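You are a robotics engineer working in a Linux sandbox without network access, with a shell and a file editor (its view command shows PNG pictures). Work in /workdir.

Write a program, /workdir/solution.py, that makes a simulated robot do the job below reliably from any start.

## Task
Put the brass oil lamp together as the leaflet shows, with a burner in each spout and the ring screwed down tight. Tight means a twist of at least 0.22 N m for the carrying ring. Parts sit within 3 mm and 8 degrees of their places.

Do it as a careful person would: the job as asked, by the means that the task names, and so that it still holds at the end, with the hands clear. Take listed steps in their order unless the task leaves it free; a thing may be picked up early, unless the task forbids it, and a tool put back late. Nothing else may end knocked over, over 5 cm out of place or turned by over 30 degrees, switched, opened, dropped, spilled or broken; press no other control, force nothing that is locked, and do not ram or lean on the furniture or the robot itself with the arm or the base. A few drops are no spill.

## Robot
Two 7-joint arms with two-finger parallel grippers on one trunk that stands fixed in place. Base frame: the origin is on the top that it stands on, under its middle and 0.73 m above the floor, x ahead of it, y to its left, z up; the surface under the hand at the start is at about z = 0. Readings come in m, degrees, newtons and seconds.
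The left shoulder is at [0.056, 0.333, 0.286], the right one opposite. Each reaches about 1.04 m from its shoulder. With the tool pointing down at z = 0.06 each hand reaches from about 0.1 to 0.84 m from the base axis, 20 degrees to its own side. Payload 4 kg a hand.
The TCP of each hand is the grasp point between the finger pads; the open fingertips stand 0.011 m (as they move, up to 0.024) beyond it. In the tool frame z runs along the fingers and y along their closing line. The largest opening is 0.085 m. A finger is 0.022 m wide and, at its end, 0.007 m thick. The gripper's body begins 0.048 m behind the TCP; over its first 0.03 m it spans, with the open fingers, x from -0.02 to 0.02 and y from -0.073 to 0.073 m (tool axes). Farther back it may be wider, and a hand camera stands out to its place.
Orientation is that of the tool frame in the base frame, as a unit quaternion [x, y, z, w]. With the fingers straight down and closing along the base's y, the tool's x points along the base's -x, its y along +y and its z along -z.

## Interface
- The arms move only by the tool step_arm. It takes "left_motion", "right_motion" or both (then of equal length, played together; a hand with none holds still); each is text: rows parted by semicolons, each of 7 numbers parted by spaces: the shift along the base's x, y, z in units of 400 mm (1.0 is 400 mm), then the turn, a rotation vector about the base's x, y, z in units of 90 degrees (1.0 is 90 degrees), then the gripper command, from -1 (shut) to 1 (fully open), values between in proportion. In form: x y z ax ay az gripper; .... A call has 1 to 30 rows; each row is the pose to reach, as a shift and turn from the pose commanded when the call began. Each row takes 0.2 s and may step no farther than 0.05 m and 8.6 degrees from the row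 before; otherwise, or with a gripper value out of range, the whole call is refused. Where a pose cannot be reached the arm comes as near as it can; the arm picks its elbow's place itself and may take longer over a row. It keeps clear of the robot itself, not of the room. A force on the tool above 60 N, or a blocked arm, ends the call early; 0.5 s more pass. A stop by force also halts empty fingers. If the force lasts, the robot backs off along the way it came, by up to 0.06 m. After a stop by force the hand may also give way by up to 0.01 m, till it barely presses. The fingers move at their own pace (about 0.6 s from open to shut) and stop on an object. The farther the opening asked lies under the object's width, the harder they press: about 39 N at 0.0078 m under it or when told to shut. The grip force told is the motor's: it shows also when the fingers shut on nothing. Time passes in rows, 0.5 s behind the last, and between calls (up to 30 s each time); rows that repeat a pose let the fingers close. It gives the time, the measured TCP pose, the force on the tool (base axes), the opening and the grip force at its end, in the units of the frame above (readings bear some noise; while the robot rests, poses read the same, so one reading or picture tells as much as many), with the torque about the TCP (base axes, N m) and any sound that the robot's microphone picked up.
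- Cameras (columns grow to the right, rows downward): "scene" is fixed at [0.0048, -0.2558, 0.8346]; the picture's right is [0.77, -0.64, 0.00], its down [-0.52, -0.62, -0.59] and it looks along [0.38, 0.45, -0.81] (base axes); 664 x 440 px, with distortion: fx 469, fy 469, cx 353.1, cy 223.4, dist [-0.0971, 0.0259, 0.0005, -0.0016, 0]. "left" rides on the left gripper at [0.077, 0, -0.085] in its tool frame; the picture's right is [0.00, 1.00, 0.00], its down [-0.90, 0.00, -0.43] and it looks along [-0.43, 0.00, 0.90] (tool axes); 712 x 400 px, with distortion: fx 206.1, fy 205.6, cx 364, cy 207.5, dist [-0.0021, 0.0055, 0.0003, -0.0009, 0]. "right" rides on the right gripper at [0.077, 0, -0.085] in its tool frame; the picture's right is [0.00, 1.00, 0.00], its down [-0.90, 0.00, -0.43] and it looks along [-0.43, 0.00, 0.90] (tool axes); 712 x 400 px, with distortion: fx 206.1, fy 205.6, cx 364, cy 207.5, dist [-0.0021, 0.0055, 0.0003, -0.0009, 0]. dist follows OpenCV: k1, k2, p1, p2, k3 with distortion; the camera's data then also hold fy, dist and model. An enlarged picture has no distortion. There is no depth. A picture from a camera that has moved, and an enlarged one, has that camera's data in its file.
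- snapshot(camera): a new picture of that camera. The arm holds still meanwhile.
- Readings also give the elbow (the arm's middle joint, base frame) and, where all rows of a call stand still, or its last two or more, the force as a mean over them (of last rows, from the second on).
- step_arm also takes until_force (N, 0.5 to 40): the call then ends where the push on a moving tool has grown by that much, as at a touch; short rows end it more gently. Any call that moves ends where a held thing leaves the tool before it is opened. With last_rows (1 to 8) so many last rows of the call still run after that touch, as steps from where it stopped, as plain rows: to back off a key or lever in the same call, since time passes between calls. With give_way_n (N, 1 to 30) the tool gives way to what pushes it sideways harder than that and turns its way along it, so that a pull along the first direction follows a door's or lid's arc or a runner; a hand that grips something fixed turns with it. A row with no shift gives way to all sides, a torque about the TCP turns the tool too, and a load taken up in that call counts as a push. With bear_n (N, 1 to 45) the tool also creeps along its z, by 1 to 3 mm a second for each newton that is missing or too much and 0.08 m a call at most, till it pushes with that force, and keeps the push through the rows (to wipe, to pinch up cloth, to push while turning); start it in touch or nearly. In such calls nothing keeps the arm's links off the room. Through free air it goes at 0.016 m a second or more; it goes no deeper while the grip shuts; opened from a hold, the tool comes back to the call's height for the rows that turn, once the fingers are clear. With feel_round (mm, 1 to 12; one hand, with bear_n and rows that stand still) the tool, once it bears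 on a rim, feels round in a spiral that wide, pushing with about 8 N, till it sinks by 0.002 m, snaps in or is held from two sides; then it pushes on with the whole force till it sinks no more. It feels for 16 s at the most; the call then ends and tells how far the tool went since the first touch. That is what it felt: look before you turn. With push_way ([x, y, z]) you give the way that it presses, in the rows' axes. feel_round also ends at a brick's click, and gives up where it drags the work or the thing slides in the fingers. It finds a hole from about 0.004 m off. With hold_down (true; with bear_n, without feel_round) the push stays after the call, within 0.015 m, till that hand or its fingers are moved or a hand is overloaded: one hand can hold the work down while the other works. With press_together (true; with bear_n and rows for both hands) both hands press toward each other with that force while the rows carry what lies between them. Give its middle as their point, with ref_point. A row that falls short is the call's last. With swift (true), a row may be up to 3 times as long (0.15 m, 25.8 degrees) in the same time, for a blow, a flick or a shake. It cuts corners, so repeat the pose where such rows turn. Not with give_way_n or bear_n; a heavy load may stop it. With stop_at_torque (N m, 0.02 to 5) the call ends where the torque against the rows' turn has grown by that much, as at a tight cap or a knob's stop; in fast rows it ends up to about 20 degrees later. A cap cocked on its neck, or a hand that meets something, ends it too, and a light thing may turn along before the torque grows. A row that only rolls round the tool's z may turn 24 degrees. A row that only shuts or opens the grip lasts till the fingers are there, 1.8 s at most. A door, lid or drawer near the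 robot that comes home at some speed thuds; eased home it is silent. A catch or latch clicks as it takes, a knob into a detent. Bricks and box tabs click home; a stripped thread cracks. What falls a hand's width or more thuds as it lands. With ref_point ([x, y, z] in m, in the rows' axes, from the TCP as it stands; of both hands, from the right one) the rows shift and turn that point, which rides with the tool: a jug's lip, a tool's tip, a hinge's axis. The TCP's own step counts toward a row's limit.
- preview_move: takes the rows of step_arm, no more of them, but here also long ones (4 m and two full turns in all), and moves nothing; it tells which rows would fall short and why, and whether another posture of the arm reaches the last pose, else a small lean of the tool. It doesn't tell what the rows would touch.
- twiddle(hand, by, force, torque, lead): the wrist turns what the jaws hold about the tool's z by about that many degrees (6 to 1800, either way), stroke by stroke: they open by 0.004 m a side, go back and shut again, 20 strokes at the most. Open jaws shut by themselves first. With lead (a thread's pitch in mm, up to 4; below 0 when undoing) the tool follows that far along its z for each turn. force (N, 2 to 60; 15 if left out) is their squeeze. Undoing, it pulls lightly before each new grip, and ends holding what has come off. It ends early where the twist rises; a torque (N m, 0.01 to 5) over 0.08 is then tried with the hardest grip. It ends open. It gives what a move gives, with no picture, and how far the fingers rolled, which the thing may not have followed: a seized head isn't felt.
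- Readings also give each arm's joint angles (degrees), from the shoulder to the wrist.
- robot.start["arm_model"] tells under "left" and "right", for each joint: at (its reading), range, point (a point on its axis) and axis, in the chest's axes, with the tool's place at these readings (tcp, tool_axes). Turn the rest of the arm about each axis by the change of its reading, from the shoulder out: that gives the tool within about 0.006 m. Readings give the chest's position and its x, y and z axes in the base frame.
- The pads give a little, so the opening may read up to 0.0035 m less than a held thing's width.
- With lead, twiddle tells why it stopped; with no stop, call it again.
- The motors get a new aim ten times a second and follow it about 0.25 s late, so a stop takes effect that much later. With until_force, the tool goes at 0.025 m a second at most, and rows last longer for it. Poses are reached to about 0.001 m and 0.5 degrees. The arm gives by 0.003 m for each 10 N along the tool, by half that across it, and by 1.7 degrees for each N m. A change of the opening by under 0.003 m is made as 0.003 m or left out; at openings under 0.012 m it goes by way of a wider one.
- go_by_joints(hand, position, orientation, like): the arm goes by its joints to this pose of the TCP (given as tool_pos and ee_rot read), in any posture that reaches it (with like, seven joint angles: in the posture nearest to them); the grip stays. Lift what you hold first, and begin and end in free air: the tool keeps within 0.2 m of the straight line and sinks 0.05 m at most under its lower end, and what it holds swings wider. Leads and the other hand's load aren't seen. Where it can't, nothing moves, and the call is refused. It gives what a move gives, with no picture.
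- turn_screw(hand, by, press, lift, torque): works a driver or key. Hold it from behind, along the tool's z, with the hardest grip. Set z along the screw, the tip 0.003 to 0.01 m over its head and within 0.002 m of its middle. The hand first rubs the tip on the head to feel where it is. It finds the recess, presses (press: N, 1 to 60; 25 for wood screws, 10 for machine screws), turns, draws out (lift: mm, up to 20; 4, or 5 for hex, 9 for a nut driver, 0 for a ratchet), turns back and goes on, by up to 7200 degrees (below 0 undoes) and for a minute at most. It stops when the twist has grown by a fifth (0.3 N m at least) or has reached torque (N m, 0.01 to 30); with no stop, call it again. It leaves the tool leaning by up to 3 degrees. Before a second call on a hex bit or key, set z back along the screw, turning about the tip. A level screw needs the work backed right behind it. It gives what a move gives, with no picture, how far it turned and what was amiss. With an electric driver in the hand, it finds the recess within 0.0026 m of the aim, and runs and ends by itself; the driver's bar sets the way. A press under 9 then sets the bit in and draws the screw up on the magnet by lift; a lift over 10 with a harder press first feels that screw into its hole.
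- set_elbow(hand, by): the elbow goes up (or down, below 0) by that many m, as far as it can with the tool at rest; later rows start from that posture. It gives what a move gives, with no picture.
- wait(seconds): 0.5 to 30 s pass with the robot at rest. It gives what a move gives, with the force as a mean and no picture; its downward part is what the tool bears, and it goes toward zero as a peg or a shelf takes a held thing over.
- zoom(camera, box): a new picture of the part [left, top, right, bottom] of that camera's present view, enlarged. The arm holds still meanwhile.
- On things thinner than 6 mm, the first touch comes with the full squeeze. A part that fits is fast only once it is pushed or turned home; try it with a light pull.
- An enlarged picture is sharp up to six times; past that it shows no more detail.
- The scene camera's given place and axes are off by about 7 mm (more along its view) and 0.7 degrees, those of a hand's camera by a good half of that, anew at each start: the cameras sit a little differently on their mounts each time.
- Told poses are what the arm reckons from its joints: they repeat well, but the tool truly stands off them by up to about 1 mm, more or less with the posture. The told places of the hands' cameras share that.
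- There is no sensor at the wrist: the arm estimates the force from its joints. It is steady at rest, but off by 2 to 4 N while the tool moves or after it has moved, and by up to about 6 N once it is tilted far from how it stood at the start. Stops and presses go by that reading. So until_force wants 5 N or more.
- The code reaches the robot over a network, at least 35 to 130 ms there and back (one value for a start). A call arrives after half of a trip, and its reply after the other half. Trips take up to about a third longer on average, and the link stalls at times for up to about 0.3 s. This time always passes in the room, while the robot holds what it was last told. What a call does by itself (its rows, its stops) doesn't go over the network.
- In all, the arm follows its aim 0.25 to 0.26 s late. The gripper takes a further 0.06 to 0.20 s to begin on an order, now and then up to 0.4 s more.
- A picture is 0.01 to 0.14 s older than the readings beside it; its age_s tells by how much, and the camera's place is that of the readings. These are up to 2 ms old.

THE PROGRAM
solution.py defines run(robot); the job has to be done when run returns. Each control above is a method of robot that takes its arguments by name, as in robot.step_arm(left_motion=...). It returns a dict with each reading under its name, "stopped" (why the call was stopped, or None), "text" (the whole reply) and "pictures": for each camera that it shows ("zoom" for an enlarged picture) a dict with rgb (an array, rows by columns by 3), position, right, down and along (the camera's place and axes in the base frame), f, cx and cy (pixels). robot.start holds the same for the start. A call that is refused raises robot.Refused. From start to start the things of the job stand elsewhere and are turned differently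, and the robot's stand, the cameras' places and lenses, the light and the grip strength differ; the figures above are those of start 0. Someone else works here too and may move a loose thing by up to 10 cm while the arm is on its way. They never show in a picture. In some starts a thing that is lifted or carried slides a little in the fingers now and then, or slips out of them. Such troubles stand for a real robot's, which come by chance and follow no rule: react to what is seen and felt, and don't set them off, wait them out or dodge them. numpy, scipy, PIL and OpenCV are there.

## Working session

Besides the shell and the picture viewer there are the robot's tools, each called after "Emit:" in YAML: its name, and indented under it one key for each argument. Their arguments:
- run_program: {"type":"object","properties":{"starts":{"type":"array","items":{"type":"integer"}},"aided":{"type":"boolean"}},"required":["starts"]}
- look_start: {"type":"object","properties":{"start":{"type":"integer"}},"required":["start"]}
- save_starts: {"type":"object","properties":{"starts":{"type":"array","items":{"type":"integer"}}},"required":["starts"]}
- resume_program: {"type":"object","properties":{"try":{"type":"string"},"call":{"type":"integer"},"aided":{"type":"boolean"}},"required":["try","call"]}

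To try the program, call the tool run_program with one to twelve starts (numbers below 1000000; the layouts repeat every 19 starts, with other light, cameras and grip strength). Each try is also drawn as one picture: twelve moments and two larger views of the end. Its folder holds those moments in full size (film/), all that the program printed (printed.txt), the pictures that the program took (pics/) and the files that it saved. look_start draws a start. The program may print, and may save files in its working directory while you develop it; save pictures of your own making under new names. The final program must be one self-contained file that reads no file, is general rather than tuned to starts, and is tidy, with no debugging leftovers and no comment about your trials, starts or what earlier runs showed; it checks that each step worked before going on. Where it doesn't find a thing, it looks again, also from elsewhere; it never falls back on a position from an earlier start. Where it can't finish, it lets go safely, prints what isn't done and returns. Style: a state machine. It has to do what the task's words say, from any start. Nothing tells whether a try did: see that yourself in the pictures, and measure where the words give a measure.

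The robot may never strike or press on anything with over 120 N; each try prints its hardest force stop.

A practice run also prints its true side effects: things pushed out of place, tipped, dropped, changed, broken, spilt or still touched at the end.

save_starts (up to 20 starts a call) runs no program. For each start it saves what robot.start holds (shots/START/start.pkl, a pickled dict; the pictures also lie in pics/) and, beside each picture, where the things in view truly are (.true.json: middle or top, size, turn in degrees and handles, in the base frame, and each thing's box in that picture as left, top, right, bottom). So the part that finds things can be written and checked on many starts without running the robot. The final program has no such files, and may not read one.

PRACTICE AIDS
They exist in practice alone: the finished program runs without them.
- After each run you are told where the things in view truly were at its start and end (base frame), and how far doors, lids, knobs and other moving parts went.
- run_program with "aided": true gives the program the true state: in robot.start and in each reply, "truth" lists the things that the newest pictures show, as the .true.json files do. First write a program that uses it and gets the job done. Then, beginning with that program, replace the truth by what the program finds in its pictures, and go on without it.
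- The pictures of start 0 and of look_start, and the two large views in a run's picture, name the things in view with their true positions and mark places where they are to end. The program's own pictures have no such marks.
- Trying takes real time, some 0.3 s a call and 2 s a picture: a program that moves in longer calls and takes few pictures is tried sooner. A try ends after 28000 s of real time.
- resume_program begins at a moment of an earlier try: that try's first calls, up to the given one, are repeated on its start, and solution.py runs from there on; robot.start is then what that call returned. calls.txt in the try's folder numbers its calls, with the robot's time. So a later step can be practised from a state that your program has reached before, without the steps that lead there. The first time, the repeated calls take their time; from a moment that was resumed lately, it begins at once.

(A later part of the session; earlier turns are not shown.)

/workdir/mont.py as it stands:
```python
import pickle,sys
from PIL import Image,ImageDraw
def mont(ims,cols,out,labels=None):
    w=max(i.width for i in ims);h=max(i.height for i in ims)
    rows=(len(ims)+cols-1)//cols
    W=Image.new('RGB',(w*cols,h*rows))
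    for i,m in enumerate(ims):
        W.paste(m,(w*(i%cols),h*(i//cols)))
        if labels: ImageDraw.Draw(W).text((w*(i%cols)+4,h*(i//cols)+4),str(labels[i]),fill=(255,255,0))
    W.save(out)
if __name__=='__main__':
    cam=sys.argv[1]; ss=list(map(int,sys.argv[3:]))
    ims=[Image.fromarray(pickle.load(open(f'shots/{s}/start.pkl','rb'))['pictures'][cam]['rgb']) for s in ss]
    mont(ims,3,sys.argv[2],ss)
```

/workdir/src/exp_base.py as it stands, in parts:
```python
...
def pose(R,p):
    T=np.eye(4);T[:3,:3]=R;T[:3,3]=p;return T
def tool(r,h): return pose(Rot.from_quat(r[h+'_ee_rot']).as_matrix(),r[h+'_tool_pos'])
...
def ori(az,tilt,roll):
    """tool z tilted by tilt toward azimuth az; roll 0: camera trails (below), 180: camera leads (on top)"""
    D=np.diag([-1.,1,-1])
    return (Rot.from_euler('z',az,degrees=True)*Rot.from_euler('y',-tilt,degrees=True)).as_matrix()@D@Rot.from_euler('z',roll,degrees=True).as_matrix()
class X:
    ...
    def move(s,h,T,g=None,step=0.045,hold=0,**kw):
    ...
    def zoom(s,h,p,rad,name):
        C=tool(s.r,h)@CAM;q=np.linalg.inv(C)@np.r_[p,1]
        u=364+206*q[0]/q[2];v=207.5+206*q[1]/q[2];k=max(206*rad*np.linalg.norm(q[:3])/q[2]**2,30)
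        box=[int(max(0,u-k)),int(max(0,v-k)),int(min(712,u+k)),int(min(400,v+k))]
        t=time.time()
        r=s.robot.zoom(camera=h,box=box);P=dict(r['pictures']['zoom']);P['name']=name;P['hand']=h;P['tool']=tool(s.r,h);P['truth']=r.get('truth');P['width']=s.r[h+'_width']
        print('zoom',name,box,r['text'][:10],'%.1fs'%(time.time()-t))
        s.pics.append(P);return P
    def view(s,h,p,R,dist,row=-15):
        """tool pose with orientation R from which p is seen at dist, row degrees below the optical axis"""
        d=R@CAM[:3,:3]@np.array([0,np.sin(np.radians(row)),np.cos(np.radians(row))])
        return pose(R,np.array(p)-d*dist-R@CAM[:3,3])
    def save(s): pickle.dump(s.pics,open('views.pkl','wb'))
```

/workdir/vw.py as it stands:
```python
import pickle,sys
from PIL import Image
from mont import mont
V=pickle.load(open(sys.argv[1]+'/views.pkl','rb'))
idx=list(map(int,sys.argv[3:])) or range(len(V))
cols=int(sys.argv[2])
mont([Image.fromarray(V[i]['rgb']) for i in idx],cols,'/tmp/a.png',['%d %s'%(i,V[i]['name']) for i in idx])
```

```bash
cd /workdir
cat >> src/exp_base.py <<'E'
SG={'left':np.array([-1,1,1,1,1,1,1.]),'right':np.array([1,1,-1,1,-1,1,-1.])}
SH={'left':np.array([0.06,0.333,0.286]),'right':np.array([0.06,-0.333,0.286])}
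L1,L2,L3=0.4208,0.3143,0.3095
LIM=np.array([175,126,175,145,175,117,175.])
def zyz(R,flip):
    b=np.arccos(np.clip(R[...,2,2],-1,1))*flip
    return np.arctan2(R[...,1,2]*flip,R[...,0,2]*flip),b,np.arctan2(R[...,2,1]*flip,-R[...,2,0]*flip)
def ik(h,T):
    W=T[:3,3]-L3*T[:3,2];d=W-SH[h];D=np.linalg.norm(d)
    if D>L1+L2 or D<0.2:return np.zeros((0,7)),np.zeros(0)
    u=d/D;up=np.array([0,0,1.])-u[2]*u;up/=np.linalg.norm(up);sd=np.cross(u,up)
    a=(L1**2-L2**2+D*D)/(2*D);r=np.sqrt(L1**2-a*a);psi=np.radians(np.arange(-90,91,10.)+.01)
    E=a*u+r*(np.cos(psi)[:,None]*up+np.sin(psi)[:,None]*sd)
    z3=E/L1;z4=(d-E)/L2;y=np.cross(z3,z4);y/=np.linalg.norm(y,axis=1)[:,None]
    R3=np.stack([np.cross(y,z3),y,z3],-1);R4=np.stack([np.cross(y,z4),y,z4],-1)
    q4=np.arccos((z3*z4).sum(1));Rw=R4.transpose(0,2,1)@T[:3,:3]@np.diag([-1,-1,1.])
    Q=np.concatenate([np.stack([*zyz(R3,f),q4,*zyz(Rw,g)],1) for f in(1,-1) for g in(1,-1)])
    return np.degrees(Q)*SG[h],np.tile(np.degrees(psi),4)
def best(h,T,q0):
    Q,psi=ik(h,T)
    if not len(Q):return None
    m=(LIM-np.abs(Q)).min(1)
    c=np.abs(psi)*0.3+np.maximum(0,25-m)*3+np.abs(Q-q0).sum(1)*0.05+1e3*(m<3)
    i=c.argmin();return Q[i] if m[i]>=3 else None
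def jump(s,h,T):
    q=best(h,T,np.array(s.r[h+'_joint angles']))
    print('jump',h,np.round(T[:3,3],3),None if q is None else np.round(q))
    t=time.time();t0=s.r['time_s']
    s.r=s.robot.go_by_joints(hand=h,position=T[:3,3].tolist(),orientation=Rot.from_matrix(T[:3,:3]).as_quat().tolist(),**({} if q is None else dict(like=q.tolist())))
    M=tool(s.r,h);s.cmd[h]=T.copy()
    print('   err',np.round((M[:3,3]-T[:3,3])*1e3,1),s.r[h+'_joint angles'],s.r['stopped'],'real %.1f sim %.1f'%(time.time()-t,s.r['time_s']-t0))
X.jump=jump
def up(T,dz): 
    T=T.copy();T[2,3]+=dz;return T
E
cat > src/e2.py <<'E'
def run(robot):
    x=X(robot)
    tr={}
    for t in robot.start['truth']: tr.setdefault(t['name'],[]).append(t)
    C=lambda n:np.array(tr[n][0]['centre'])
    try:
        foot=C('lamp foot')
        # foot from the right side
        x.jump('right',x.view('right',foot,ori(90,55,0),0.42,-12)+0*np.eye(4)) if False else None
        for name,yawoff,z,show in(('lamp font',45,0.05,0.085),('font dome',0,0.055,0.035)):
            c=C(name);az=(tr[name][0]['yaw']+yawoff+45)%90-45
            T=pose(ori(az,0,0),[c[0],c[1],z])
            x.move('left',up(T,0.15),1);x.move('left',T);x.move('left',T,-1,hold=2);print('grip',x.r['left_width'],x.r['left_gripper_force'])
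            x.move('left',up(T,0.3));r=robot.wait(seconds=1);print('weight',r['left_contact_force'],r['left_ft_torque'])
            x.zoom('left',x.cmd['left'][:3,3],0.09,'own '+name)
            S=pose(ori(-90,90,90),[0.25,0.05,0.33])
            x.move('right',pose(ori(0,0,0),[0.3,-0.3,0.4]))
            x.jump('left',S)
            p=S[:3,3]+S[:3,2]*0.015
            x.jump('right',x.view('right',p,ori(90,15,0),0.25,-35))
            x.zoom('right',p,show,'side '+name);x.zoom('right',p,0.04,'side '+name);x.zoom('right',p-S[:3,2]*0.07,0.13,'hand')
            x.move('right',pose(x.cmd['right'][:3,:3],[0.25,-0.3,0.45]))
            S=pose(ori(-90,90,180),[0.25,0.05,0.33]) if name=='font dome' else pose(ori(-90,90,135),[0.25,0.05,0.33])
            x.jump('left',S)
            x.jump('right',x.view('right',p,ori(90,15,0),0.28,-35))
            x.zoom('right',p,show,'side2 '+name);x.zoom('right',p-S[:3,2]*0.07,0.13,'hand')
            x.jump('right',pose(ori(0,0,0),[0.3,-0.3,0.4]))
            x.jump('left',up(T,0.3));x.move('left',up(T,0.02));x.move('left',up(T,0.001));x.move('left',up(T,0.001),1);x.move('left',up(T,0.3))
        T=x.view('right',foot,ori(90,55,0),0.45,-12);x.jump('right',up(T,0.2));x.move('right',T)
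        x.zoom('right',foot,0.12,'foot');x.zoom('right',foot+[0,0,-0.05],0.065,'foot');x.zoom('right',foot+[0,0,0.09],0.03,'foot')
        x.zoom('right',C('shade holder'),0.05,'shade');x.zoom('right',C('lamp font'),0.08,'font');x.zoom('right',np.array([0.6,0.1,0.13]),0.2,'leaf')
    finally: x.save()
E
cat src/exp_base.py src/e2.py > solution.py
```

```text
(no output)
```

Emit:
run_program:
  starts: [0]
  aided: true

```text
start 0: the program crashed; ended at 11 s after 8 calls; force stops 0; side effects: velon font is still touched; picture: runs/004_start0/film.png
truly, at the start (base frame, m): lamp foot middle [0.395, 0.141, 0.111], turned -68.0 degrees; lamp font middle [0.315, 0.383, 0.039], turned -50.0 degrees; wick burner middle [0.387, 0.028, 0.017], turned -94.0 degrees; wick burner middle [0.167, -0.033, 0.017], turned 49.0 degrees; wick burner middle [0.34, -0.008, 0.023], turned -90.0 degrees; wick burner middle [0.34, -0.06, 0.023], turned -90.0 degrees; font dome middle [0.503, 0.41, 0.036], turned 105.0 degrees; shade holder middle [0.395, -0.09, 0.04], turned 93.0 degrees; carrying ring middle [0.301, -0.157, 0.013], turned 84.0 degrees; burner board middle [0.385, -0.06, 0.013], turned -90.0 degrees; pegged board middle [0.385, 0.36, 0.013], turned -90.0 degrees; lamp leaflet middle [0.606, 0.15, 0.133], turned -90.0 degrees
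truly, at the end (base frame, m): lamp foot middle [0.395, 0.141, 0.111], turned -68.0 degrees; lamp font middle [0.315, 0.383, 0.339], turned -50.0 degrees; wick burner middle [0.387, 0.028, 0.017], turned -94.0 degrees; wick burner middle [0.167, -0.033, 0.017], turned 49.0 degrees; wick burner middle [0.34, -0.008, 0.023], turned -90.0 degrees; wick burner middle [0.34, -0.06, 0.023], turned -90.0 degrees; font dome middle [0.503, 0.41, 0.036], turned 105.0 degrees; shade holder middle [0.395, -0.09, 0.04], turned 93.0 degrees; carrying ring middle [0.301, -0.157, 0.013], turned 84.0 degrees; pegged board middle [0.385, 0.36, 0.013], turned -90.0 degrees
move left 5 err mm [-0.2  0.2  0.4] deg [-0.   -0.11  0.07] None q [-76.3, 43.4, -103.6, 125.2, 44.3, 73.3, 137.2] F [0.6, -0.9, 0.3] w 0.0851 0.8s []
move left 4 err mm [ 0.  -0.4  0.1] deg [0.   0.11 0.07] None q [-59.2, 53.7, -74.2, 138.3, 73.4, 54.0, 116.5] F [1.1, -1.9, -0.6] w 0.0851 0.6s []
move left 1 err mm [-0.1 -0.2  0.4] deg [0.   0.11 0.07] None q [-59.3, 53.7, -74.2, 138.4, 73.4, 54.0, 116.4] F [0.4, -1.4, -1.4] w 0.0499 1.3s []
grip 0.0499 38.8
move left 7 err mm [ 0.2 -0.4  0.7] deg [0.   0.11 0.19] None q [-84.0, 36.7, -119.2, 103.5, 31.6, 95.6, 147.3] F [0.5, -0.8, -4.1] w 0.0499 2.0s []
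weight [0.0, -0.8, -3.5] [0.0, 0.05, -0.16]
zoom own lamp font [189, 92, 539, 400] 1.29 times 0.6s
move right 6 err mm [0.7 0.8 0.4] deg [-0.11 -0.11  0.  ] None q [11.2, -10.0, 3.2, 98.2, 0.6, 91.6, 172.0] F [-0.9, 1.0, -1.4] w 0.0851 2.2s []
jump left [0.25 0.05 0.33] None
Traceback (most recent call last):
  File "solution.py", line 93, in run
    x.jump('left',S)
    ~~~~~~^^^^^^^^^^
  File "solution.py", line 70, in jump
    s.r=s.robot.go_by_joints(hand=h,position=T[:3,3].tolist(),orientation=Rot.from_matrix(T[:3,:3]).as_quat().tolist(),**({} if q is None else dict(like=q.tolist())))
        ~~~~~~~~~~~~~~~~~~~~^^^^^^^^^^^^^^^^^^^^^^^^^^^^^^^^^^^^^^^^^^^^^^^^^^^^^^^^^^^^^^^^^^^^^^^^^^^^^^^^^^^^^^^^^^^^^^^^^^^^^^^^^^^^^^^^^^^^^^^^^^^^^^^^^^^^^^^^^^
Refused: it found no way there; nothing moved
```

```bash
cd /workdir; cat > /tmp/k.py <<'E'
import sys;sys.path.insert(0,'src')
from exp_base import *
print(' '*28,''.join('%-6d'%a for a in range(-180,180,90)),' (15 deg per char; digit = joint margin/10)')
for h,p in (('left',[0.39,0.15,0.15]),('left',[0.31,0.1,0.15]),('left',[0.31,0.1,0.25]),('left',[0.35,-0.15,0.15]),('left',[0.35,-0.15,0.25]),('left',[0.25,0.4,0.04]),('left',[0.5,0.42,0.02]),('left',[0.56,0.145,0.02]),('right',[0.12,-0.28,0.02]),('right',[0.15,-0.05,0.02]),('right',[0.33,0.05,0.02]),('right',[0.3,-0.35,0.02])):
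  for tilt in(0,30,45,60,90):
    s=''
    for az in range(-180,180,15):
        Q,psi=ik(h,pose(ori(az,tilt,180),p))
        Q=Q[np.abs(psi)<61]
        m=(LIM-np.abs(Q)).min(1).max() if len(Q) else -1
        s+='.' if m<3 else str(min(9,int(m/10)))
    print('%-5s %-19s %2d'%(h,p,tilt),s)
E
python3 /tmp/k.py
```

```text
                             -180  -90   0     90      (15 deg per char; digit = joint margin/10)
left  [0.39, 0.15, 0.15]   0 333333333333333333333333
left  [0.39, 0.15, 0.15]  30 3444322100.0011234443222
left  [0.39, 0.15, 0.15]  45 22343210.....01234322111
left  [0.39, 0.15, 0.15]  60 01244310.....01244210...
left  [0.39, 0.15, 0.15]  90 ..124321.....023421.....
left  [0.31, 0.1, 0.15]    0 222222222222222222222222
left  [0.31, 0.1, 0.15]   30 44322100....012234433233
left  [0.31, 0.1, 0.15]   45 3443210......12334322122
left  [0.31, 0.1, 0.15]   60 234321.......12343210001
left  [0.31, 0.1, 0.15]   90 .124320.....0134310.....
left  [0.31, 0.1, 0.25]    0 333333333333333333333333
left  [0.31, 0.1, 0.25]   30 334332111111122343322122
left  [0.31, 0.1, 0.25]   45 12333210....012343210001
left  [0.31, 0.1, 0.25]   60 1234210.....01233210....
left  [0.31, 0.1, 0.25]   90 .124310......12331......
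left  [0.35, -0.15, 0.15]  0 555555555555555555433345
left  [0.35, -0.15, 0.15] 30 2346544333345653210...01
left  [0.35, -0.15, 0.15] 45 02464322222346421.......
left  [0.35, -0.15, 0.15] 60 .145432101234642........
left  [0.35, -0.15, 0.15] 90 ..2453210123442.........
left  [0.35, -0.15, 0.25]  0 333333333333333333333333
left  [0.35, -0.15, 0.25] 30 12346544444565321.......
left  [0.35, -0.15, 0.25] 45 .135543222345531........
left  [0.35, -0.15, 0.25] 60 .135532111234531........
left  [0.35, -0.15, 0.25] 90 ..244310.0124430........
left  [0.25, 0.4, 0.04]    0 ........................
left  [0.25, 0.4, 0.04]   30 12211100............0111
left  [0.25, 0.4, 0.04]   45 333322110..........01222
left  [0.25, 0.4, 0.04]   60 3233332210........012333
left  [0.25, 0.4, 0.04]   90 101112333211000012233321
left  [0.5, 0.42, 0.02]    0 333333333333333333333333
left  [0.5, 0.42, 0.02]   30 223445443211101122345543
left  [0.5, 0.42, 0.02]   45 111234543210...013455321
left  [0.5, 0.42, 0.02]   60 ....13444210...02344320.
left  [0.5, 0.42, 0.02]   90 ......233421111234321...
left  [0.56, 0.145, 0.02]  0 555555555555555555555555
left  [0.56, 0.145, 0.02] 30 223455443222233456543211
left  [0.56, 0.145, 0.02] 45 ..1345532111123455320...
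left  [0.56, 0.145, 0.02] 60 ...1345321001234542.....
left  [0.56, 0.145, 0.02] 90 ....03343221234331......
right [0.12, -0.28, 0.02]  0 ........................
right [0.12, -0.28, 0.02] 30 ........................
right [0.12, -0.28, 0.02] 45 00111000..............00
right [0.12, -0.28, 0.02] 60 12222211100........00111
right [0.12, -0.28, 0.02] 90 322222332222222122222233
right [0.15, -0.05, 0.02]  0 111111111111111111111111
right [0.15, -0.05, 0.02] 30 2233333332210........011
right [0.15, -0.05, 0.02] 45 34433234433210.......012
right [0.15, -0.05, 0.02] 60 44322122343320.......123
right [0.15, -0.05, 0.02] 90 210.....123332110.012333
right [0.33, 0.05, 0.02]   0 444444444444444444444444
right [0.33, 0.05, 0.02]  30 443223345543221111223455
right [0.33, 0.05, 0.02]  45 3210012345432100.0123454
right [0.33, 0.05, 0.02]  60 1......12444210..0123443
right [0.33, 0.05, 0.02]  90 .........233421111234320
right [0.3, -0.35, 0.02]   0 ........................
right [0.3, -0.35, 0.02]  30 2222110..........0011222
right [0.3, -0.35, 0.02]  45 34332210.........0123333
right [0.3, -0.35, 0.02]  60 233433210.......01234332
right [0.3, -0.35, 0.02]  90 .01123332110001223332100
```

```bash
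cd /workdir; cat > src/e2.py <<'E'
def run(robot):
    x=X(robot)
    tr={}
    for t in robot.start['truth']: tr.setdefault(t['name'],[]).append(t)
    C=lambda n:np.array(tr[n][0]['centre'])
    try:
        foot=C('lamp foot')
        for name,yawoff,z,show in(('lamp font',45,0.055,0.085),('font dome',0,0.055,0.035)):
            c=C(name);az=(tr[name][0]['yaw']+yawoff+45)%90-45 if yawoff else 0
            T=pose(ori(az,0,0),[c[0],c[1],z])
            x.move('left',up(T,0.15),1);x.move('left',T);x.move('left',T,-1,hold=2);print('grip',x.r['left_width'],x.r['left_gripper_force'])
            x.move('left',up(T,0.3));r=robot.wait(seconds=1);print('weight',r['left_contact_force'],r['left_ft_torque'])
            x.zoom('left',x.cmd['left'][:3,3],0.06,'own '+name)
            x.move('right',pose(ori(0,0,0),[0.4,-0.4,0.4]))
            for roll in ((90,135) if yawoff else (90,180)):
                S=pose(ori(-125,90,roll),[0.27,-0.05,0.33])
                x.jump('left',S)
                p=S[:3,3]+S[:3,2]*0.015
                x.jump('right',x.view('right',p,ori(90,25,0),0.27,-45))
                x.zoom('right',p,show,'side '+name);x.zoom('right',p-S[:3,2]*0.09,0.13,'hand')
                x.move('right',pose(x.cmd['right'][:3,:3],[0.33,-0.33,0.5]))
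            x.jump('right',pose(ori(0,0,0),[0.4,-0.4,0.4]))
            x.jump('left',up(T,0.3));x.move('left',up(T,0.02));x.move('left',up(T,0.001));x.move('left',up(T,0.001),1);x.move('left',up(T,0.3))
        T=x.view('right',foot,ori(105,55,0),0.45,-12);x.jump('right',up(T,0.2));x.move('right',T)
        x.zoom('right',foot,0.12,'foot');x.zoom('right',foot+[0,0,-0.05],0.065,'foot');x.zoom('right',foot+[0,0,0.09],0.03,'foot')
        x.zoom('right',C('shade holder'),0.05,'shade');x.zoom('right',C('lamp font'),0.08,'font');x.zoom('right',np.array([0.6,0.1,0.13]),0.2,'leaf')
    finally: x.save()
E
cat src/exp_base.py src/e2.py > solution.py
```

```text
(no output)
```

Emit:
run_program:
  starts: [0]
  aided: true

```text
start 0: the program crashed; ended at 14 s after 8 calls; force stops 0; side effects: velon font is still touched; picture: runs/005_start0/film.png
truly, at the start (base frame, m): lamp foot middle [0.395, 0.141, 0.111], turned -68.0 degrees; lamp font middle [0.315, 0.383, 0.039], turned -50.0 degrees; wick burner middle [0.387, 0.028, 0.017], turned -94.0 degrees; wick burner middle [0.167, -0.033, 0.017], turned 49.0 degrees; wick burner middle [0.34, -0.008, 0.023], turned -90.0 degrees; wick burner middle [0.34, -0.06, 0.023], turned -90.0 degrees; font dome middle [0.503, 0.41, 0.036], turned 105.0 degrees; shade holder middle [0.395, -0.09, 0.04], turned 93.0 degrees; carrying ring middle [0.301, -0.157, 0.013], turned 84.0 degrees; burner board middle [0.385, -0.06, 0.013], turned -90.0 degrees; pegged board middle [0.385, 0.36, 0.013], turned -90.0 degrees; lamp leaflet middle [0.606, 0.15, 0.133], turned -90.0 degrees
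truly, at the end (base frame, m): lamp foot middle [0.395, 0.141, 0.111], turned -68.0 degrees; lamp font middle [0.315, 0.383, 0.34], turned -50.0 degrees; wick burner middle [0.387, 0.028, 0.017], turned -94.0 degrees; wick burner middle [0.167, -0.033, 0.017], turned 49.0 degrees; wick burner middle [0.34, -0.008, 0.023], turned -90.0 degrees; wick burner middle [0.34, -0.06, 0.023], turned -90.0 degrees; font dome middle [0.503, 0.41, 0.036], turned 105.0 degrees; shade holder middle [0.395, -0.09, 0.04], turned 93.0 degrees; carrying ring middle [0.301, -0.157, 0.013], turned 84.0 degrees; pegged board middle [0.385, 0.36, 0.013], turned -90.0 degrees
move left 5 err mm [-0.5 -0.2 -0.2] deg [ 0.11 -0.    0.07] None q [-76.6, 43.2, -104.3, 124.7, 43.7, 74.0, 137.5] F [0.0, -0.6, 0.4] w 0.0851 0.8s []
move left 4 err mm [-0.6 -0.3 -0.3] deg [0.13 0.34 0.07] None q [-59.7, 53.3, -75.1, 138.1, 72.1, 54.5, 117.3] F [0.1, -1.1, 1.1] w 0.0851 0.7s []
move left 1 err mm [0.  0.1 0.2] deg [0.12 0.22 0.07] None q [-59.7, 53.2, -75.2, 138.0, 72.1, 54.6, 117.4] F [1.2, -0.6, -0.3] w 0.0506 1.7s []
grip 0.0506 38.6
move left 7 err mm [-0.1 -0.2  0.2] deg [0.24 0.33 0.07] None q [-83.8, 36.5, -119.3, 102.6, 31.4, 96.5, 147.6] F [-0.1, -1.1, -3.0] w 0.0506 2.4s []
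weight [0.7, -1.6, -2.8] [0.09, 0.21, -0.16]
zoom own lamp font [247, 151, 481, 385] 1.70 times 0.5s
move right 8 err mm [0.5 1.3 0.3] deg [-0.11 -0.11  0.  ] None q [-69.3, 15.3, -75.5, 83.2, 14.9, 92.6, 175.1] F [-0.7, 1.2, 0.2] w 0.0851 5.1s []
jump left [ 0.27 -0.05  0.33] [  8.  40. -15. 114. -72.  88.  62.]
Traceback (most recent call last):
  File "solution.py", line 92, in run
    x.jump('left',S)
    ~~~~~~^^^^^^^^^^
  File "solution.py", line 70, in jump
    s.r=s.robot.go_by_joints(hand=h,position=T[:3,3].tolist(),orientation=Rot.from_matrix(T[:3,:3]).as_quat().tolist(),**({} if q is None else dict(like=q.tolist())))
        ~~~~~~~~~~~~~~~~~~~~^^^^^^^^^^^^^^^^^^^^^^^^^^^^^^^^^^^^^^^^^^^^^^^^^^^^^^^^^^^^^^^^^^^^^^^^^^^^^^^^^^^^^^^^^^^^^^^^^^^^^^^^^^^^^^^^^^^^^^^^^^^^^^^^^^^^^^^^^^
Refused: it found no way there; nothing moved
```

```bash
cd /workdir; cat >> src/exp_base.py <<'E'
def fk(h,q):
    a=np.radians(q)*SG[h];R=np.eye(3);p=SH[h].copy();pts=[]
    for i,(ax,l) in enumerate(zip('zyzyzyz',(0,0,L1,0,L2,0,L3))):
        R=R@Rot.from_euler(ax,a[i]).as_matrix();p=p+R[:,2]*l
        if l:pts.append(p)
    return pose(R@np.diag([-1,-1,1.]),p),pts
E
cat > /tmp/k.py <<'E'
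import sys;sys.path.insert(0,'src')
from exp_base import *
np.set_printoptions(precision=3,suppress=True,linewidth=160)
a=np.array([-83.8, 36.5, -119.3, 102.6, 31.4, 96.5, 147.6]);b=np.array([  8.,40.,-15.,114.,-72.,88.,62.])
for f in np.linspace(0,1,11):
    T,p=fk('left',a+(b-a)*f);print(T[:3,3],T[:3,2],p[0],p[1])
E
python3 /tmp/k.py
```

```text
[0.334 0.393 0.349] [-0.004  0.002 -1.   ] [0.087 0.582 0.624] [0.336 0.392 0.658]
[0.304 0.343 0.323] [-0.223 -0.119 -0.967] [0.127 0.576 0.623] [0.373 0.38  0.622]
[0.271 0.296 0.312] [-0.43  -0.215 -0.877] [0.166 0.564 0.621] [0.404 0.363 0.584]
[0.242 0.252 0.315] [-0.604 -0.29  -0.742] [0.202 0.546 0.62 ] [0.429 0.342 0.544]
[0.22  0.209 0.326] [-0.734 -0.353 -0.58 ] [0.236 0.522 0.618] [0.447 0.318 0.505]
[0.207 0.166 0.34 ] [-0.811 -0.415 -0.412] [0.266 0.493 0.616] [0.458 0.294 0.467]
[0.204 0.122 0.352] [-0.837 -0.483 -0.256] [0.29  0.459 0.615] [0.464 0.272 0.432]
[0.211 0.077 0.359] [-0.818 -0.561 -0.13 ] [0.309 0.421 0.613] [0.464 0.251 0.4  ]
[0.225 0.032 0.358] [-0.761 -0.647 -0.045] [0.322 0.381 0.612] [0.461 0.232 0.372]
[ 0.245 -0.012  0.347] [-0.675 -0.738 -0.006] [0.328 0.339 0.61 ] [0.454 0.217 0.349]
[ 0.271 -0.051  0.329] [-0.568 -0.823 -0.011] [0.328 0.295 0.608] [0.447 0.204 0.332]
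```

```bash
cd /workdir; cat > src/e3.py <<'E'
def run(robot):
    x=X(robot)
    def tryj(h,T,like=True):
        try:
            if like: x.jump(h,T)
            else:
                x.r=robot.go_by_joints(hand=h,position=T[:3,3].tolist(),orientation=Rot.from_matrix(T[:3,:3]).as_quat().tolist());x.cmd[h]=T;print('  nolike',x.r[h+'_joint angles'])
            return True
        except robot.Refused as e: print('  refused',e);return False
    tryj('right',pose(ori(0,0,0),[0.4,-0.4,0.4]))
    H=pose(ori(0,0,0),[0.35,0.35,0.36])
    for T in (pose(ori(-125,90,90),[0.27,-0.05,0.33]),pose(ori(-125,45,90),[0.27,-0.05,0.36]),pose(ori(-125,90,90),[0.35,-0.05,0.4]),pose(ori(0,0,180),[0.35,0.1,0.36]),pose(ori(45,45,180),[0.35,0.1,0.36]),pose(ori(-120,45,0),[0.35,0.1,0.36]),pose(ori(180,60,180),[0.25,0.4,0.36]),pose(ori(0,0,180),[0.15,-0.15,0.3])):
        tryj('left',H)
        if not tryj('left',T): tryj('left',T,False)
E
cat src/exp_base.py src/e3.py > solution.py
```

```text
(no output)
```

Emit:
run_program:
  starts: [0]

```text
start 0: the program ran to its end; ended at 104 s after 17 calls; force stops 0; side effects: none; picture: runs/006_start0/film.png
truly, at the start (base frame, m): lamp foot middle [0.395, 0.141, 0.111], turned -68.0 degrees; lamp font middle [0.315, 0.383, 0.039], turned -50.0 degrees; wick burner middle [0.387, 0.028, 0.017], turned -94.0 degrees; wick burner middle [0.167, -0.033, 0.017], turned 49.0 degrees; wick burner middle [0.34, -0.008, 0.023], turned -90.0 degrees; wick burner middle [0.34, -0.06, 0.023], turned -90.0 degrees; font dome middle [0.503, 0.41, 0.036], turned 105.0 degrees; shade holder middle [0.395, -0.09, 0.04], turned 93.0 degrees; carrying ring middle [0.301, -0.157, 0.013], turned 84.0 degrees; burner board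 middle [0.385, -0.06, 0.013], turned -90.0 degrees; pegged board middle [0.385, 0.36, 0.013], turned -90.0 degrees; lamp leaflet middle [0.606, 0.15, 0.133], turned -90.0 degrees
truly, at the end (base frame, m): lamp foot middle [0.395, 0.141, 0.111], turned -68.0 degrees; lamp font middle [0.315, 0.383, 0.039], turned -50.0 degrees; wick burner middle [0.387, 0.028, 0.017], turned -94.0 degrees; wick burner middle [0.167, -0.033, 0.017], turned 49.0 degrees; wick burner middle [0.34, -0.008, 0.023], turned -90.0 degrees; wick burner middle [0.34, -0.06, 0.023], turned -90.0 degrees; font dome middle [0.503, 0.41, 0.036], turned 105.0 degrees; shade holder middle [0.395, -0.09, 0.04], turned 93.0 degrees; carrying ring middle [0.301, -0.157, 0.013], turned 84.0 degrees; burner board middle [0.385, -0.06, 0.013], turned -90.0 degrees
 0. ] [-78.5, 27.4, -107.8, 98.1, 25.9, 90.9, 149.1] None real 1.1 sim 1.8
jump left [ 0.27 -0.05  0.33] [  8.  40. -15. 114. -72.  88.  62.]
   err [-0.1 -0.2 -0.3] [6.7, 40.9, -16.2, 113.6, -70.9, 88.0, 61.3] None real 2.7 sim 5.7
jump left [0.35 0.35 0.36] [ -84.   25. -112.  100.   23.   90.  150.]
   err [ 0.8 -0.2 -0.4] [-78.1, 27.4, -107.4, 97.9, 25.9, 90.9, 149.0] None real 2.9 sim 5.6
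jump left [ 0.27 -0.05  0.36] [-124.  -16. -149.   98.  -52.   84.   24.]
   err [0.3 0.1 0.2] [-122.2, -16.8, -140.3, 97.4, -53.4, 88.7, 27.8] None real 3.4 sim 6.9
jump left [0.35 0.35 0.36] [-103.  -25.  -68.  100.  -23.   90. -143.]
   err [0.1 0.3 0.5] [-106.6, -24.2, -68.9, 98.1, -22.5, 90.9, -140.9] None real 4.6 sim 9.2
jump left [ 0.35 -0.05  0.4 ] [ -4.  41. -30.  96. -66.  88.  40.]
   err [-0.3 -0.2  0. ] [-4.5, 42.2, -31.4, 95.6, -64.9, 87.5, 39.9] None real 5.0 sim 9.9
jump left [0.35 0.35 0.36] [ -84.   25. -112.  100.   23.   90.  150.]
   err [0.1 0.3 0. ] [-78.7, 27.4, -107.9, 98.1, 25.9, 90.8, 149.3] None real 3.2 sim 6.2
jump left [0.35 0.1  0.36] [-107.  -10. -138.   88.   -7.   84.  -31.]
   err [ 0.4 -0.6  0.2] [-103.9, -12.6, -127.8, 86.7, -10.1, 85.8, -23.7] None real 4.6 sim 9.5
jump left [0.35 0.35 0.36] [-103.  -25.  -68.  100.  -23.   90. -143.]
   err [ 0.   0.2 -0.5] [-106.8, -24.1, -69.4, 98.2, -22.4, 90.8, -140.9] None real 3.3 sim 6.6
jump left [0.35 0.1  0.36] [ -74.  -22. -131.   95.   28.   83. -109.]
   err [-0.5 -0.6 -0.3] [-75.8, -21.9, -128.8, 94.0, 27.9, 80.9, -105.4] None real 1.9 sim 3.4
jump left [0.35 0.35 0.36] [ -96.  -19.  -69.  100.  -18.   87. -151.]
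   err [-0.2  0.7  0.5] [-101.0, -17.3, -72.5, 98.0, -16.6, 87.6, -149.8] None real 1.7 sim 3.2
jump left [0.35 0.1  0.36] [-16.  17. -29.  96. -35.  85. -65.]
   err [-0.1  0.4 -0.5] [-17.3, 17.5, -30.3, 95.6, -33.9, 85.4, -65.2] None real 2.6 sim 5.1
jump left [0.35 0.35 0.36] [-103.  -25.  -68.  100.  -23.   90. -143.]
   err [-0.3  0.1 -0.1] [-106.7, -23.7, -69.7, 98.1, -22.1, 90.8, -141.5] None real 2.6 sim 4.6
jump left [0.25 0.4  0.36] None
   err [-0.5  0.4  0. ] [-148.2, -61.9, -81.1, 90.5, -1.4, 117.2, -97.0] None real 1.4 sim 3.0
jump left [0.35 0.35 0.36] [-103.  -25.  -68.  100.  -23.   90. -143.]
   err [-0.2 -0.4  0.5] [-106.4, -23.8, -69.5, 98.0, -22.1, 90.8, -141.5] None real 1.6 sim 3.1
jump left [ 0.15 -0.15  0.3 ] [ -79.  -29. -144.   75.  -17.   82.  -66.]
   err [ 0.6  0.  -0.2] [-78.0, -29.9, -136.4, 74.6, -20.3, 83.0, -60.2] None real 2.3 sim 4.8
```

```bash
cd /workdir; cat $(ls -d runs/* | tail -1)/printed.txt
```

```text
jump right [ 0.4 -0.4  0.4] [  51.   13.   78.   85.  -13.   92. -154.]
   err [-0.4  0.   0.2] [54.0, 8.4, 77.7, 86.4, -8.2, 91.7, -156.5] None real 6.9 sim 15.3
jump left [0.35 0.35 0.36] [ -84.   25. -112.  100.   23.   90.  150.]
   err [-0.1  0.   0. ] [-78.5, 27.4, -107.8, 98.1, 25.9, 90.9, 149.1] None real 1.1 sim 1.8
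jump left [ 0.27 -0.05  0.33] [  8.  40. -15. 114. -72.  88.  62.]
   err [-0.1 -0.2 -0.3] [6.7, 40.9, -16.2, 113.6, -70.9, 88.0, 61.3] None real 2.7 sim 5.7
jump left [0.35 0.35 0.36] [ -84.   25. -112.  100.   23.   90.  150.]
   err [ 0.8 -0.2 -0.4] [-78.1, 27.4, -107.4, 97.9, 25.9, 90.9, 149.0] None real 2.9 sim 5.6
jump left [ 0.27 -0.05  0.36] [-124.  -16. -149.   98.  -52.   84.   24.]
   err [0.3 0.1 0.2] [-122.2, -16.8, -140.3, 97.4, -53.4, 88.7, 27.8] None real 3.4 sim 6.9
jump left [0.35 0.35 0.36] [-103.  -25.  -68.  100.  -23.   90. -143.]
   err [0.1 0.3 0.5] [-106.6, -24.2, -68.9, 98.1, -22.5, 90.9, -140.9] None real 4.6 sim 9.2
jump left [ 0.35 -0.05  0.4 ] [ -4.  41. -30.  96. -66.  88.  40.]
   err [-0.3 -0.2  0. ] [-4.5, 42.2, -31.4, 95.6, -64.9, 87.5, 39.9] None real 5.0 sim 9.9
jump left [0.35 0.35 0.36] [ -84.   25. -112.  100.   23.   90.  150.]
   err [0.1 0.3 0. ] [-78.7, 27.4, -107.9, 98.1, 25.9, 90.8, 149.3] None real 3.2 sim 6.2
jump left [0.35 0.1  0.36] [-107.  -10. -138.   88.   -7.   84.  -31.]
   err [ 0.4 -0.6  0.2] [-103.9, -12.6, -127.8, 86.7, -10.1, 85.8, -23.7] None real 4.6 sim 9.5
jump left [0.35 0.35 0.36] [-103.  -25.  -68.  100.  -23.   90. -143.]
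   err [ 0.   0.2 -0.5] [-106.8, -24.1, -69.4, 98.2, -22.4, 90.8, -140.9] None real 3.3 sim 6.6
jump left [0.35 0.1  0.36] [ -74.  -22. -131.   95.   28.   83. -109.]
   err [-0.5 -0.6 -0.3] [-75.8, -21.9, -128.8, 94.0, 27.9, 80.9, -105.4] None real 1.9 sim 3.4
jump left [0.35 0.35 0.36] [ -96.  -19.  -69.  100.  -18.   87. -151.]
   err [-0.2  0.7  0.5] [-101.0, -17.3, -72.5, 98.0, -16.6, 87.6, -149.8] None real 1.7 sim 3.2
jump left [0.35 0.1  0.36] [-16.  17. -29.  96. -35.  85. -65.]
   err [-0.1  0.4 -0.5] [-17.3, 17.5, -30.3, 95.6, -33.9, 85.4, -65.2] None real 2.6 sim 5.1
jump left [0.35 0.35 0.36] [-103.  -25.  -68.  100.  -23.   90. -143.]
   err [-0.3  0.1 -0.1] [-106.7, -23.7, -69.7, 98.1, -22.1, 90.8, -141.5] None real 2.6 sim 4.6
jump left [0.25 0.4  0.36] None
   err [-0.5  0.4  0. ] [-148.2, -61.9, -81.1, 90.5, -1.4, 117.2, -97.0] None real 1.4 sim 3.0
jump left [0.35 0.35 0.36] [-103.  -25.  -68.  100.  -23.   90. -143.]
   err [-0.2 -0.4  0.5] [-106.4, -23.8, -69.5, 98.0, -22.1, 90.8, -141.5] None real 1.6 sim 3.1
jump left [ 0.15 -0.15  0.3 ] [ -79.  -29. -144.   75.  -17.   82.  -66.]
   err [ 0.6  0.  -0.2] [-78.0, -29.9, -136.4, 74.6, -20.3, 83.0, -60.2] None real 2.3 sim 4.8
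```

```bash
cd /workdir; python3 - <<'E'
s=open('src/e2.py').read()
s=s.replace("x.move('right',pose(ori(0,0,0),[0.4,-0.4,0.4]))","x.jump('right',pose(ori(0,0,180),[0.4,-0.4,0.4]))")
open('src/e2.py','w').write(s)
E
cat src/exp_base.py src/e2.py > solution.py
```

```text
(no output)
```

Emit:
run_program:
  starts: [0]
  aided: true

```text
start 0: the program crashed; ended at 16 s after 8 calls; force stops 0; side effects: velon font is still touched; picture: runs/007_start0/film.png
truly, at the start (base frame, m): lamp foot middle [0.395, 0.141, 0.111], turned -68.0 degrees; lamp font middle [0.315, 0.383, 0.039], turned -50.0 degrees; wick burner middle [0.387, 0.028, 0.017], turned -94.0 degrees; wick burner middle [0.167, -0.033, 0.017], turned 49.0 degrees; wick burner middle [0.34, -0.008, 0.023], turned -90.0 degrees; wick burner middle [0.34, -0.06, 0.023], turned -90.0 degrees; font dome middle [0.503, 0.41, 0.036], turned 105.0 degrees; shade holder middle [0.395, -0.09, 0.04], turned 93.0 degrees; carrying ring middle [0.301, -0.157, 0.013], turned 84.0 degrees; burner board middle [0.385, -0.06, 0.013], turned -90.0 degrees; pegged board middle [0.385, 0.36, 0.013], turned -90.0 degrees; lamp leaflet middle [0.606, 0.15, 0.133], turned -90.0 degrees
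truly, at the end (base frame, m): lamp foot middle [0.395, 0.141, 0.111], turned -68.0 degrees; lamp font middle [0.315, 0.383, 0.339], turned -50.0 degrees; wick burner middle [0.387, 0.028, 0.017], turned -94.0 degrees; wick burner middle [0.167, -0.033, 0.017], turned 49.0 degrees; wick burner middle [0.34, -0.008, 0.023], turned -90.0 degrees; wick burner middle [0.34, -0.06, 0.023], turned -90.0 degrees; font dome middle [0.503, 0.41, 0.036], turned 105.0 degrees; shade holder middle [0.395, -0.09, 0.04], turned 93.0 degrees; carrying ring middle [0.301, -0.157, 0.013], turned 84.0 degrees; pegged board middle [0.385, 0.36, 0.013], turned -90.0 degrees
move left 5 err mm [-0.4 -0.5  0.7] deg [0.12 0.11 0.19] None q [-76.5, 43.1, -104.2, 124.5, 43.5, 74.2, 137.5] F [0.1, -0.9, 0.3] w 0.0851 0.9s []
move left 4 err mm [-0.1 -0.4 -0.4] deg [0.13 0.34 0.07] None q [-59.5, 53.3, -75.1, 137.9, 72.0, 54.6, 117.4] F [1.0, -1.9, -0.9] w 0.0851 0.7s []
move left 1 err mm [-0.2 -0.2  0. ] deg [0.   0.   0.07] None q [-59.8, 53.2, -75.2, 138.2, 72.2, 54.4, 117.2] F [0.6, -1.9, -0.7] w 0.0499 1.7s []
grip 0.0499 38.4
move left 7 err mm [-0.4 -0.2  0.2] deg [0.   0.11 0.07] None q [-84.1, 36.7, -119.7, 102.8, 31.5, 96.4, 147.4] F [0.2, -1.7, -2.9] w 0.0499 2.3s []
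weight [0.3, -1.7, -2.5] [0.18, 0.11, -0.11]
zoom own lamp font [247, 152, 481, 386] 1.70 times 0.8s
jump right [ 0.4 -0.4  0.4] [-11.   4.  -0.  85.   0.  91.  11.]
   err [-0.1 -0.1  0.3] [-7.3, 4.3, 5.3, 84.9, -0.6, 90.7, 12.8] None real 6.9 sim 8.7
jump left [ 0.27 -0.05  0.33] [  8.  40. -15. 114. -72.  88.  62.]
Traceback (most recent call last):
  File "solution.py", line 98, in run
    x.jump('left',S)
    ~~~~~~^^^^^^^^^^
  File "solution.py", line 70, in jump
    s.r=s.robot.go_by_joints(hand=h,position=T[:3,3].tolist(),orientation=Rot.from_matrix(T[:3,:3]).as_quat().tolist(),**({} if q is None else dict(like=q.tolist())))
        ~~~~~~~~~~~~~~~~~~~~^^^^^^^^^^^^^^^^^^^^^^^^^^^^^^^^^^^^^^^^^^^^^^^^^^^^^^^^^^^^^^^^^^^^^^^^^^^^^^^^^^^^^^^^^^^^^^^^^^^^^^^^^^^^^^^^^^^^^^^^^^^^^^^^^^^^^^^^^^
Refused: it found no way there; nothing moved
```

```bash
cd /workdir; cat runs/007_start0/calls.txt | cut -c1-150; cat > src/e3.py <<'E'
def run(robot):
    x=X(robot);x.g['left']=-1
    print(list(robot.start))
    def tryj(h,T,like=True):
        try:
            if like: x.jump(h,T)
            else:
                x.r=robot.go_by_joints(hand=h,position=T[:3,3].tolist(),orientation=Rot.from_matrix(T[:3,:3]).as_quat().tolist());x.cmd[h]=T;print('  nolike',x.r[h+'_joint angles'])
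            return True
        except robot.Refused as e: print('  refused',e);return False
    H=pose(ori(0,0,0),[0.35,0.35,0.36])
    for T in (pose(ori(-125,90,90),[0.27,-0.05,0.33]),pose(ori(-125,45,90),[0.27,-0.05,0.36]),pose(ori(-125,90,90),[0.35,-0.05,0.4]),pose(ori(0,0,180),[0.35,0.1,0.36]),pose(ori(45,45,180),[0.35,0.1,0.36])):
        tryj('left',H)
        if not tryj('left',T): tryj('left',T,False)
E
cat src/exp_base.py src/e3.py > solution.py
```

```text
1 1.7 s step_arm
2 3.1 s step_arm
3 4.9 s step_arm
4 6.8 s step_arm
5 8.4 s wait
6 8.5 s zoom
7 15.5 s go_by_joints
```

Emit:
resume_program:
  try: "007_start0"
  call: 7

```text
start 0: the program ran to its end; ended at 63 s after 11 calls; force stops 0; side effects: velon font is still touched; picture: runs/008_start0/film.png
truly, at the start (base frame, m): lamp foot middle [0.395, 0.141, 0.111], turned -68.0 degrees; lamp font middle [0.315, 0.383, 0.039], turned -50.0 degrees; wick burner middle [0.387, 0.028, 0.017], turned -94.0 degrees; wick burner middle [0.167, -0.033, 0.017], turned 49.0 degrees; wick burner middle [0.34, -0.008, 0.023], turned -90.0 degrees; wick burner middle [0.34, -0.06, 0.023], turned -90.0 degrees; font dome middle [0.503, 0.41, 0.036], turned 105.0 degrees; shade holder middle [0.395, -0.09, 0.04], turned 93.0 degrees; carrying ring middle [0.301, -0.157, 0.013], turned 84.0 degrees; burner board middle [0.385, -0.06, 0.013], turned -90.0 degrees; pegged board middle [0.385, 0.36, 0.013], turned -90.0 degrees; lamp leaflet middle [0.606, 0.15, 0.133], turned -90.0 degrees
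truly, at the end (base frame, m): lamp foot middle [0.395, 0.141, 0.111], turned -68.0 degrees; lamp font middle [0.359, 0.108, 0.349], turned 171.0 degrees; wick burner middle [0.387, 0.028, 0.017], turned -94.0 degrees; wick burner middle [0.167, -0.033, 0.017], turned 49.0 degrees; wick burner middle [0.34, -0.008, 0.023], turned -90.0 degrees; wick burner middle [0.34, -0.06, 0.023], turned -90.0 degrees; font dome middle [0.503, 0.41, 0.036], turned 105.0 degrees; shade holder middle [0.395, -0.09, 0.04], turned 93.0 degrees; carrying ring middle [0.301, -0.157, 0.013], turned 84.0 degrees; lamp leaflet middle [0.606, 0.15, 0.133], turned -90.0 degrees; burner board middle [0.385, -0.06, 0.013], turned -90.0 degrees; pegged board middle [0.385, 0.36, 0.013], turned -90.0 degrees
['stopped', 'text', 'time_s', 'left_tool_pos', 'left_ee_rot', 'left_contact_force', 'left_ft_torque', 'left_width', 'left_gripper_force', 'left_joint angles', 'left_elbow', 'right_tool_pos', 'right_ee_rot', 'right_contact_force', 'right_ft_torque', 'right_width', 'right_gripper_force', 'right_joint angles', 'right_elbow', 'chest position', 'chest axes', 'pictures', 'arm_model']
jump left [0.35 0.35 0.36] [ -84.   25. -112.  100.   23.   90.  150.]
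   err [ 0.  -0.7 -0.1] [-78.8, 27.4, -108.2, 98.3, 26.0, 90.6, 149.1] None real 1.2 sim 1.3
jump left [ 0.27 -0.05  0.33] [  8.  40. -15. 114. -72.  88.  62.]
   err [ 0.2  0.5 -0.3] [6.2, 40.8, -16.7, 113.7, -70.8, 87.6, 61.2] None real 9.4 sim 10.0
jump left [0.35 0.35 0.36] [ -84.   25. -112.  100.   23.   90.  150.]
   err [ 0.1 -0.4 -0.1] [-78.2, 27.2, -107.4, 98.0, 25.8, 91.0, 149.1] None real 9.4 sim 9.9
jump left [ 0.27 -0.05  0.36] [-124.  -16. -149.   98.  -52.   84.   24.]
   err [0.4 0.1 0. ] [-122.2, -16.9, -140.5, 97.1, -53.0, 88.9, 27.5] None real 6.7 sim 7.1
jump left [0.35 0.35 0.36] [-103.  -25.  -68.  100.  -23.   90. -143.]
  refused it found no way there; nothing moved
jump left [ 0.35 -0.05  0.4 ] [ -4.  41. -30.  96. -66.  88.  40.]
  refused it found no way there; nothing moved
  nolike [-154.0, -39.2, -158.4, 95.6, -80.4, 117.5, 48.1]
jump left [0.35 0.35 0.36] [ -84.   25. -112.  100.   23.   90.  150.]
  refused it found no way there; nothing moved
jump left [0.35 0.1  0.36] [-107.  -10. -138.   88.   -7.   84.  -31.]
   err [ 0.3  0.1 -0.4] [-113.8, -10.3, -141.4, 87.3, -6.6, 84.8, -27.2] None real 5.8 sim 6.1
jump left [0.35 0.35 0.36] [-103.  -25.  -68.  100.  -23.   90. -143.]
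   err [-0.2  0.   0. ] [-106.3, -23.9, -69.1, 98.2, -22.3, 90.7, -141.2] None real 6.8 sim 6.5
jump left [0.35 0.1  0.36] [ -74.  -22. -131.   95.   28.   83. -109.]
   err [ 0.4 -0.1  0. ] [-76.0, -22.0, -128.5, 93.7, 27.5, 81.0, -105.2] None real 4.0 sim 3.9
```

```bash
cd /workdir
cat >> src/exp_base.py <<'E'
def canon(h,T):
    Q,psi=ik(h,T);n=len(Q)//4;Q=Q[:n];psi=psi[:n]
    m=(LIM-np.abs(Q)).min(1);c=np.abs(psi)*0.3+np.maximum(0,25-m)*3
    return Q[c.argmin()]
def swing(s,h,T):
    q0=canon(h,s.cmd[h]);q1=canon(h,T);A=s.cmd[h]
    qa=np.array(s.r[h+'_joint angles']);q0[6]+=360*np.round((qa[6]-q0[6])/360)
    N=60
    while True:
        Rs=[fk(h,q0+(q1-q0)*f)[0][:3,:3] for f in np.linspace(0,1,N+1)]
        mx=max(np.degrees(Rot.from_matrix(a@b.T).magnitude()) for a,b in zip(Rs,Rs[1:]))
        n=int(np.ceil(max(N*mx/7.5,np.linalg.norm(T[:3,3]-A[:3,3])/0.045,1)));break
    P=[pose(fk(h,q0+(q1-q0)*f)[0][:3,:3],A[:3,3]+(T[:3,3]-A[:3,3])*f) for f in np.linspace(0,1,n+1)[1:]]
    while P:
        part,P=P[:20],P[20:];A=s.cmd[h]
        rows='; '.join(' '.join('%.5f'%v for v in [*((B[:3,3]-A[:3,3])/0.4),*(Rot.from_matrix(B[:3,:3]@A[:3,:3].T).as_rotvec(degrees=True)/90),s.g[h]]) for B in part)
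        s.r=s.robot.step_arm(**{h+'_motion':rows});s.cmd[h]=part[-1]
    M=tool(s.r,h)
    print('swing',h,n,np.round((M[:3,3]-T[:3,3])*1e3,1),s.r['stopped'],np.round(q1),s.r[h+'_joint angles'])
X.swing=swing
E
sed -i "s/x.jump('left'/x.swing('left'/g; s/x.jump('right'/x.swing('right'/g" src/e2.py; cat src/exp_base.py src/e2.py > solution.py
```

```text
(no output)
```

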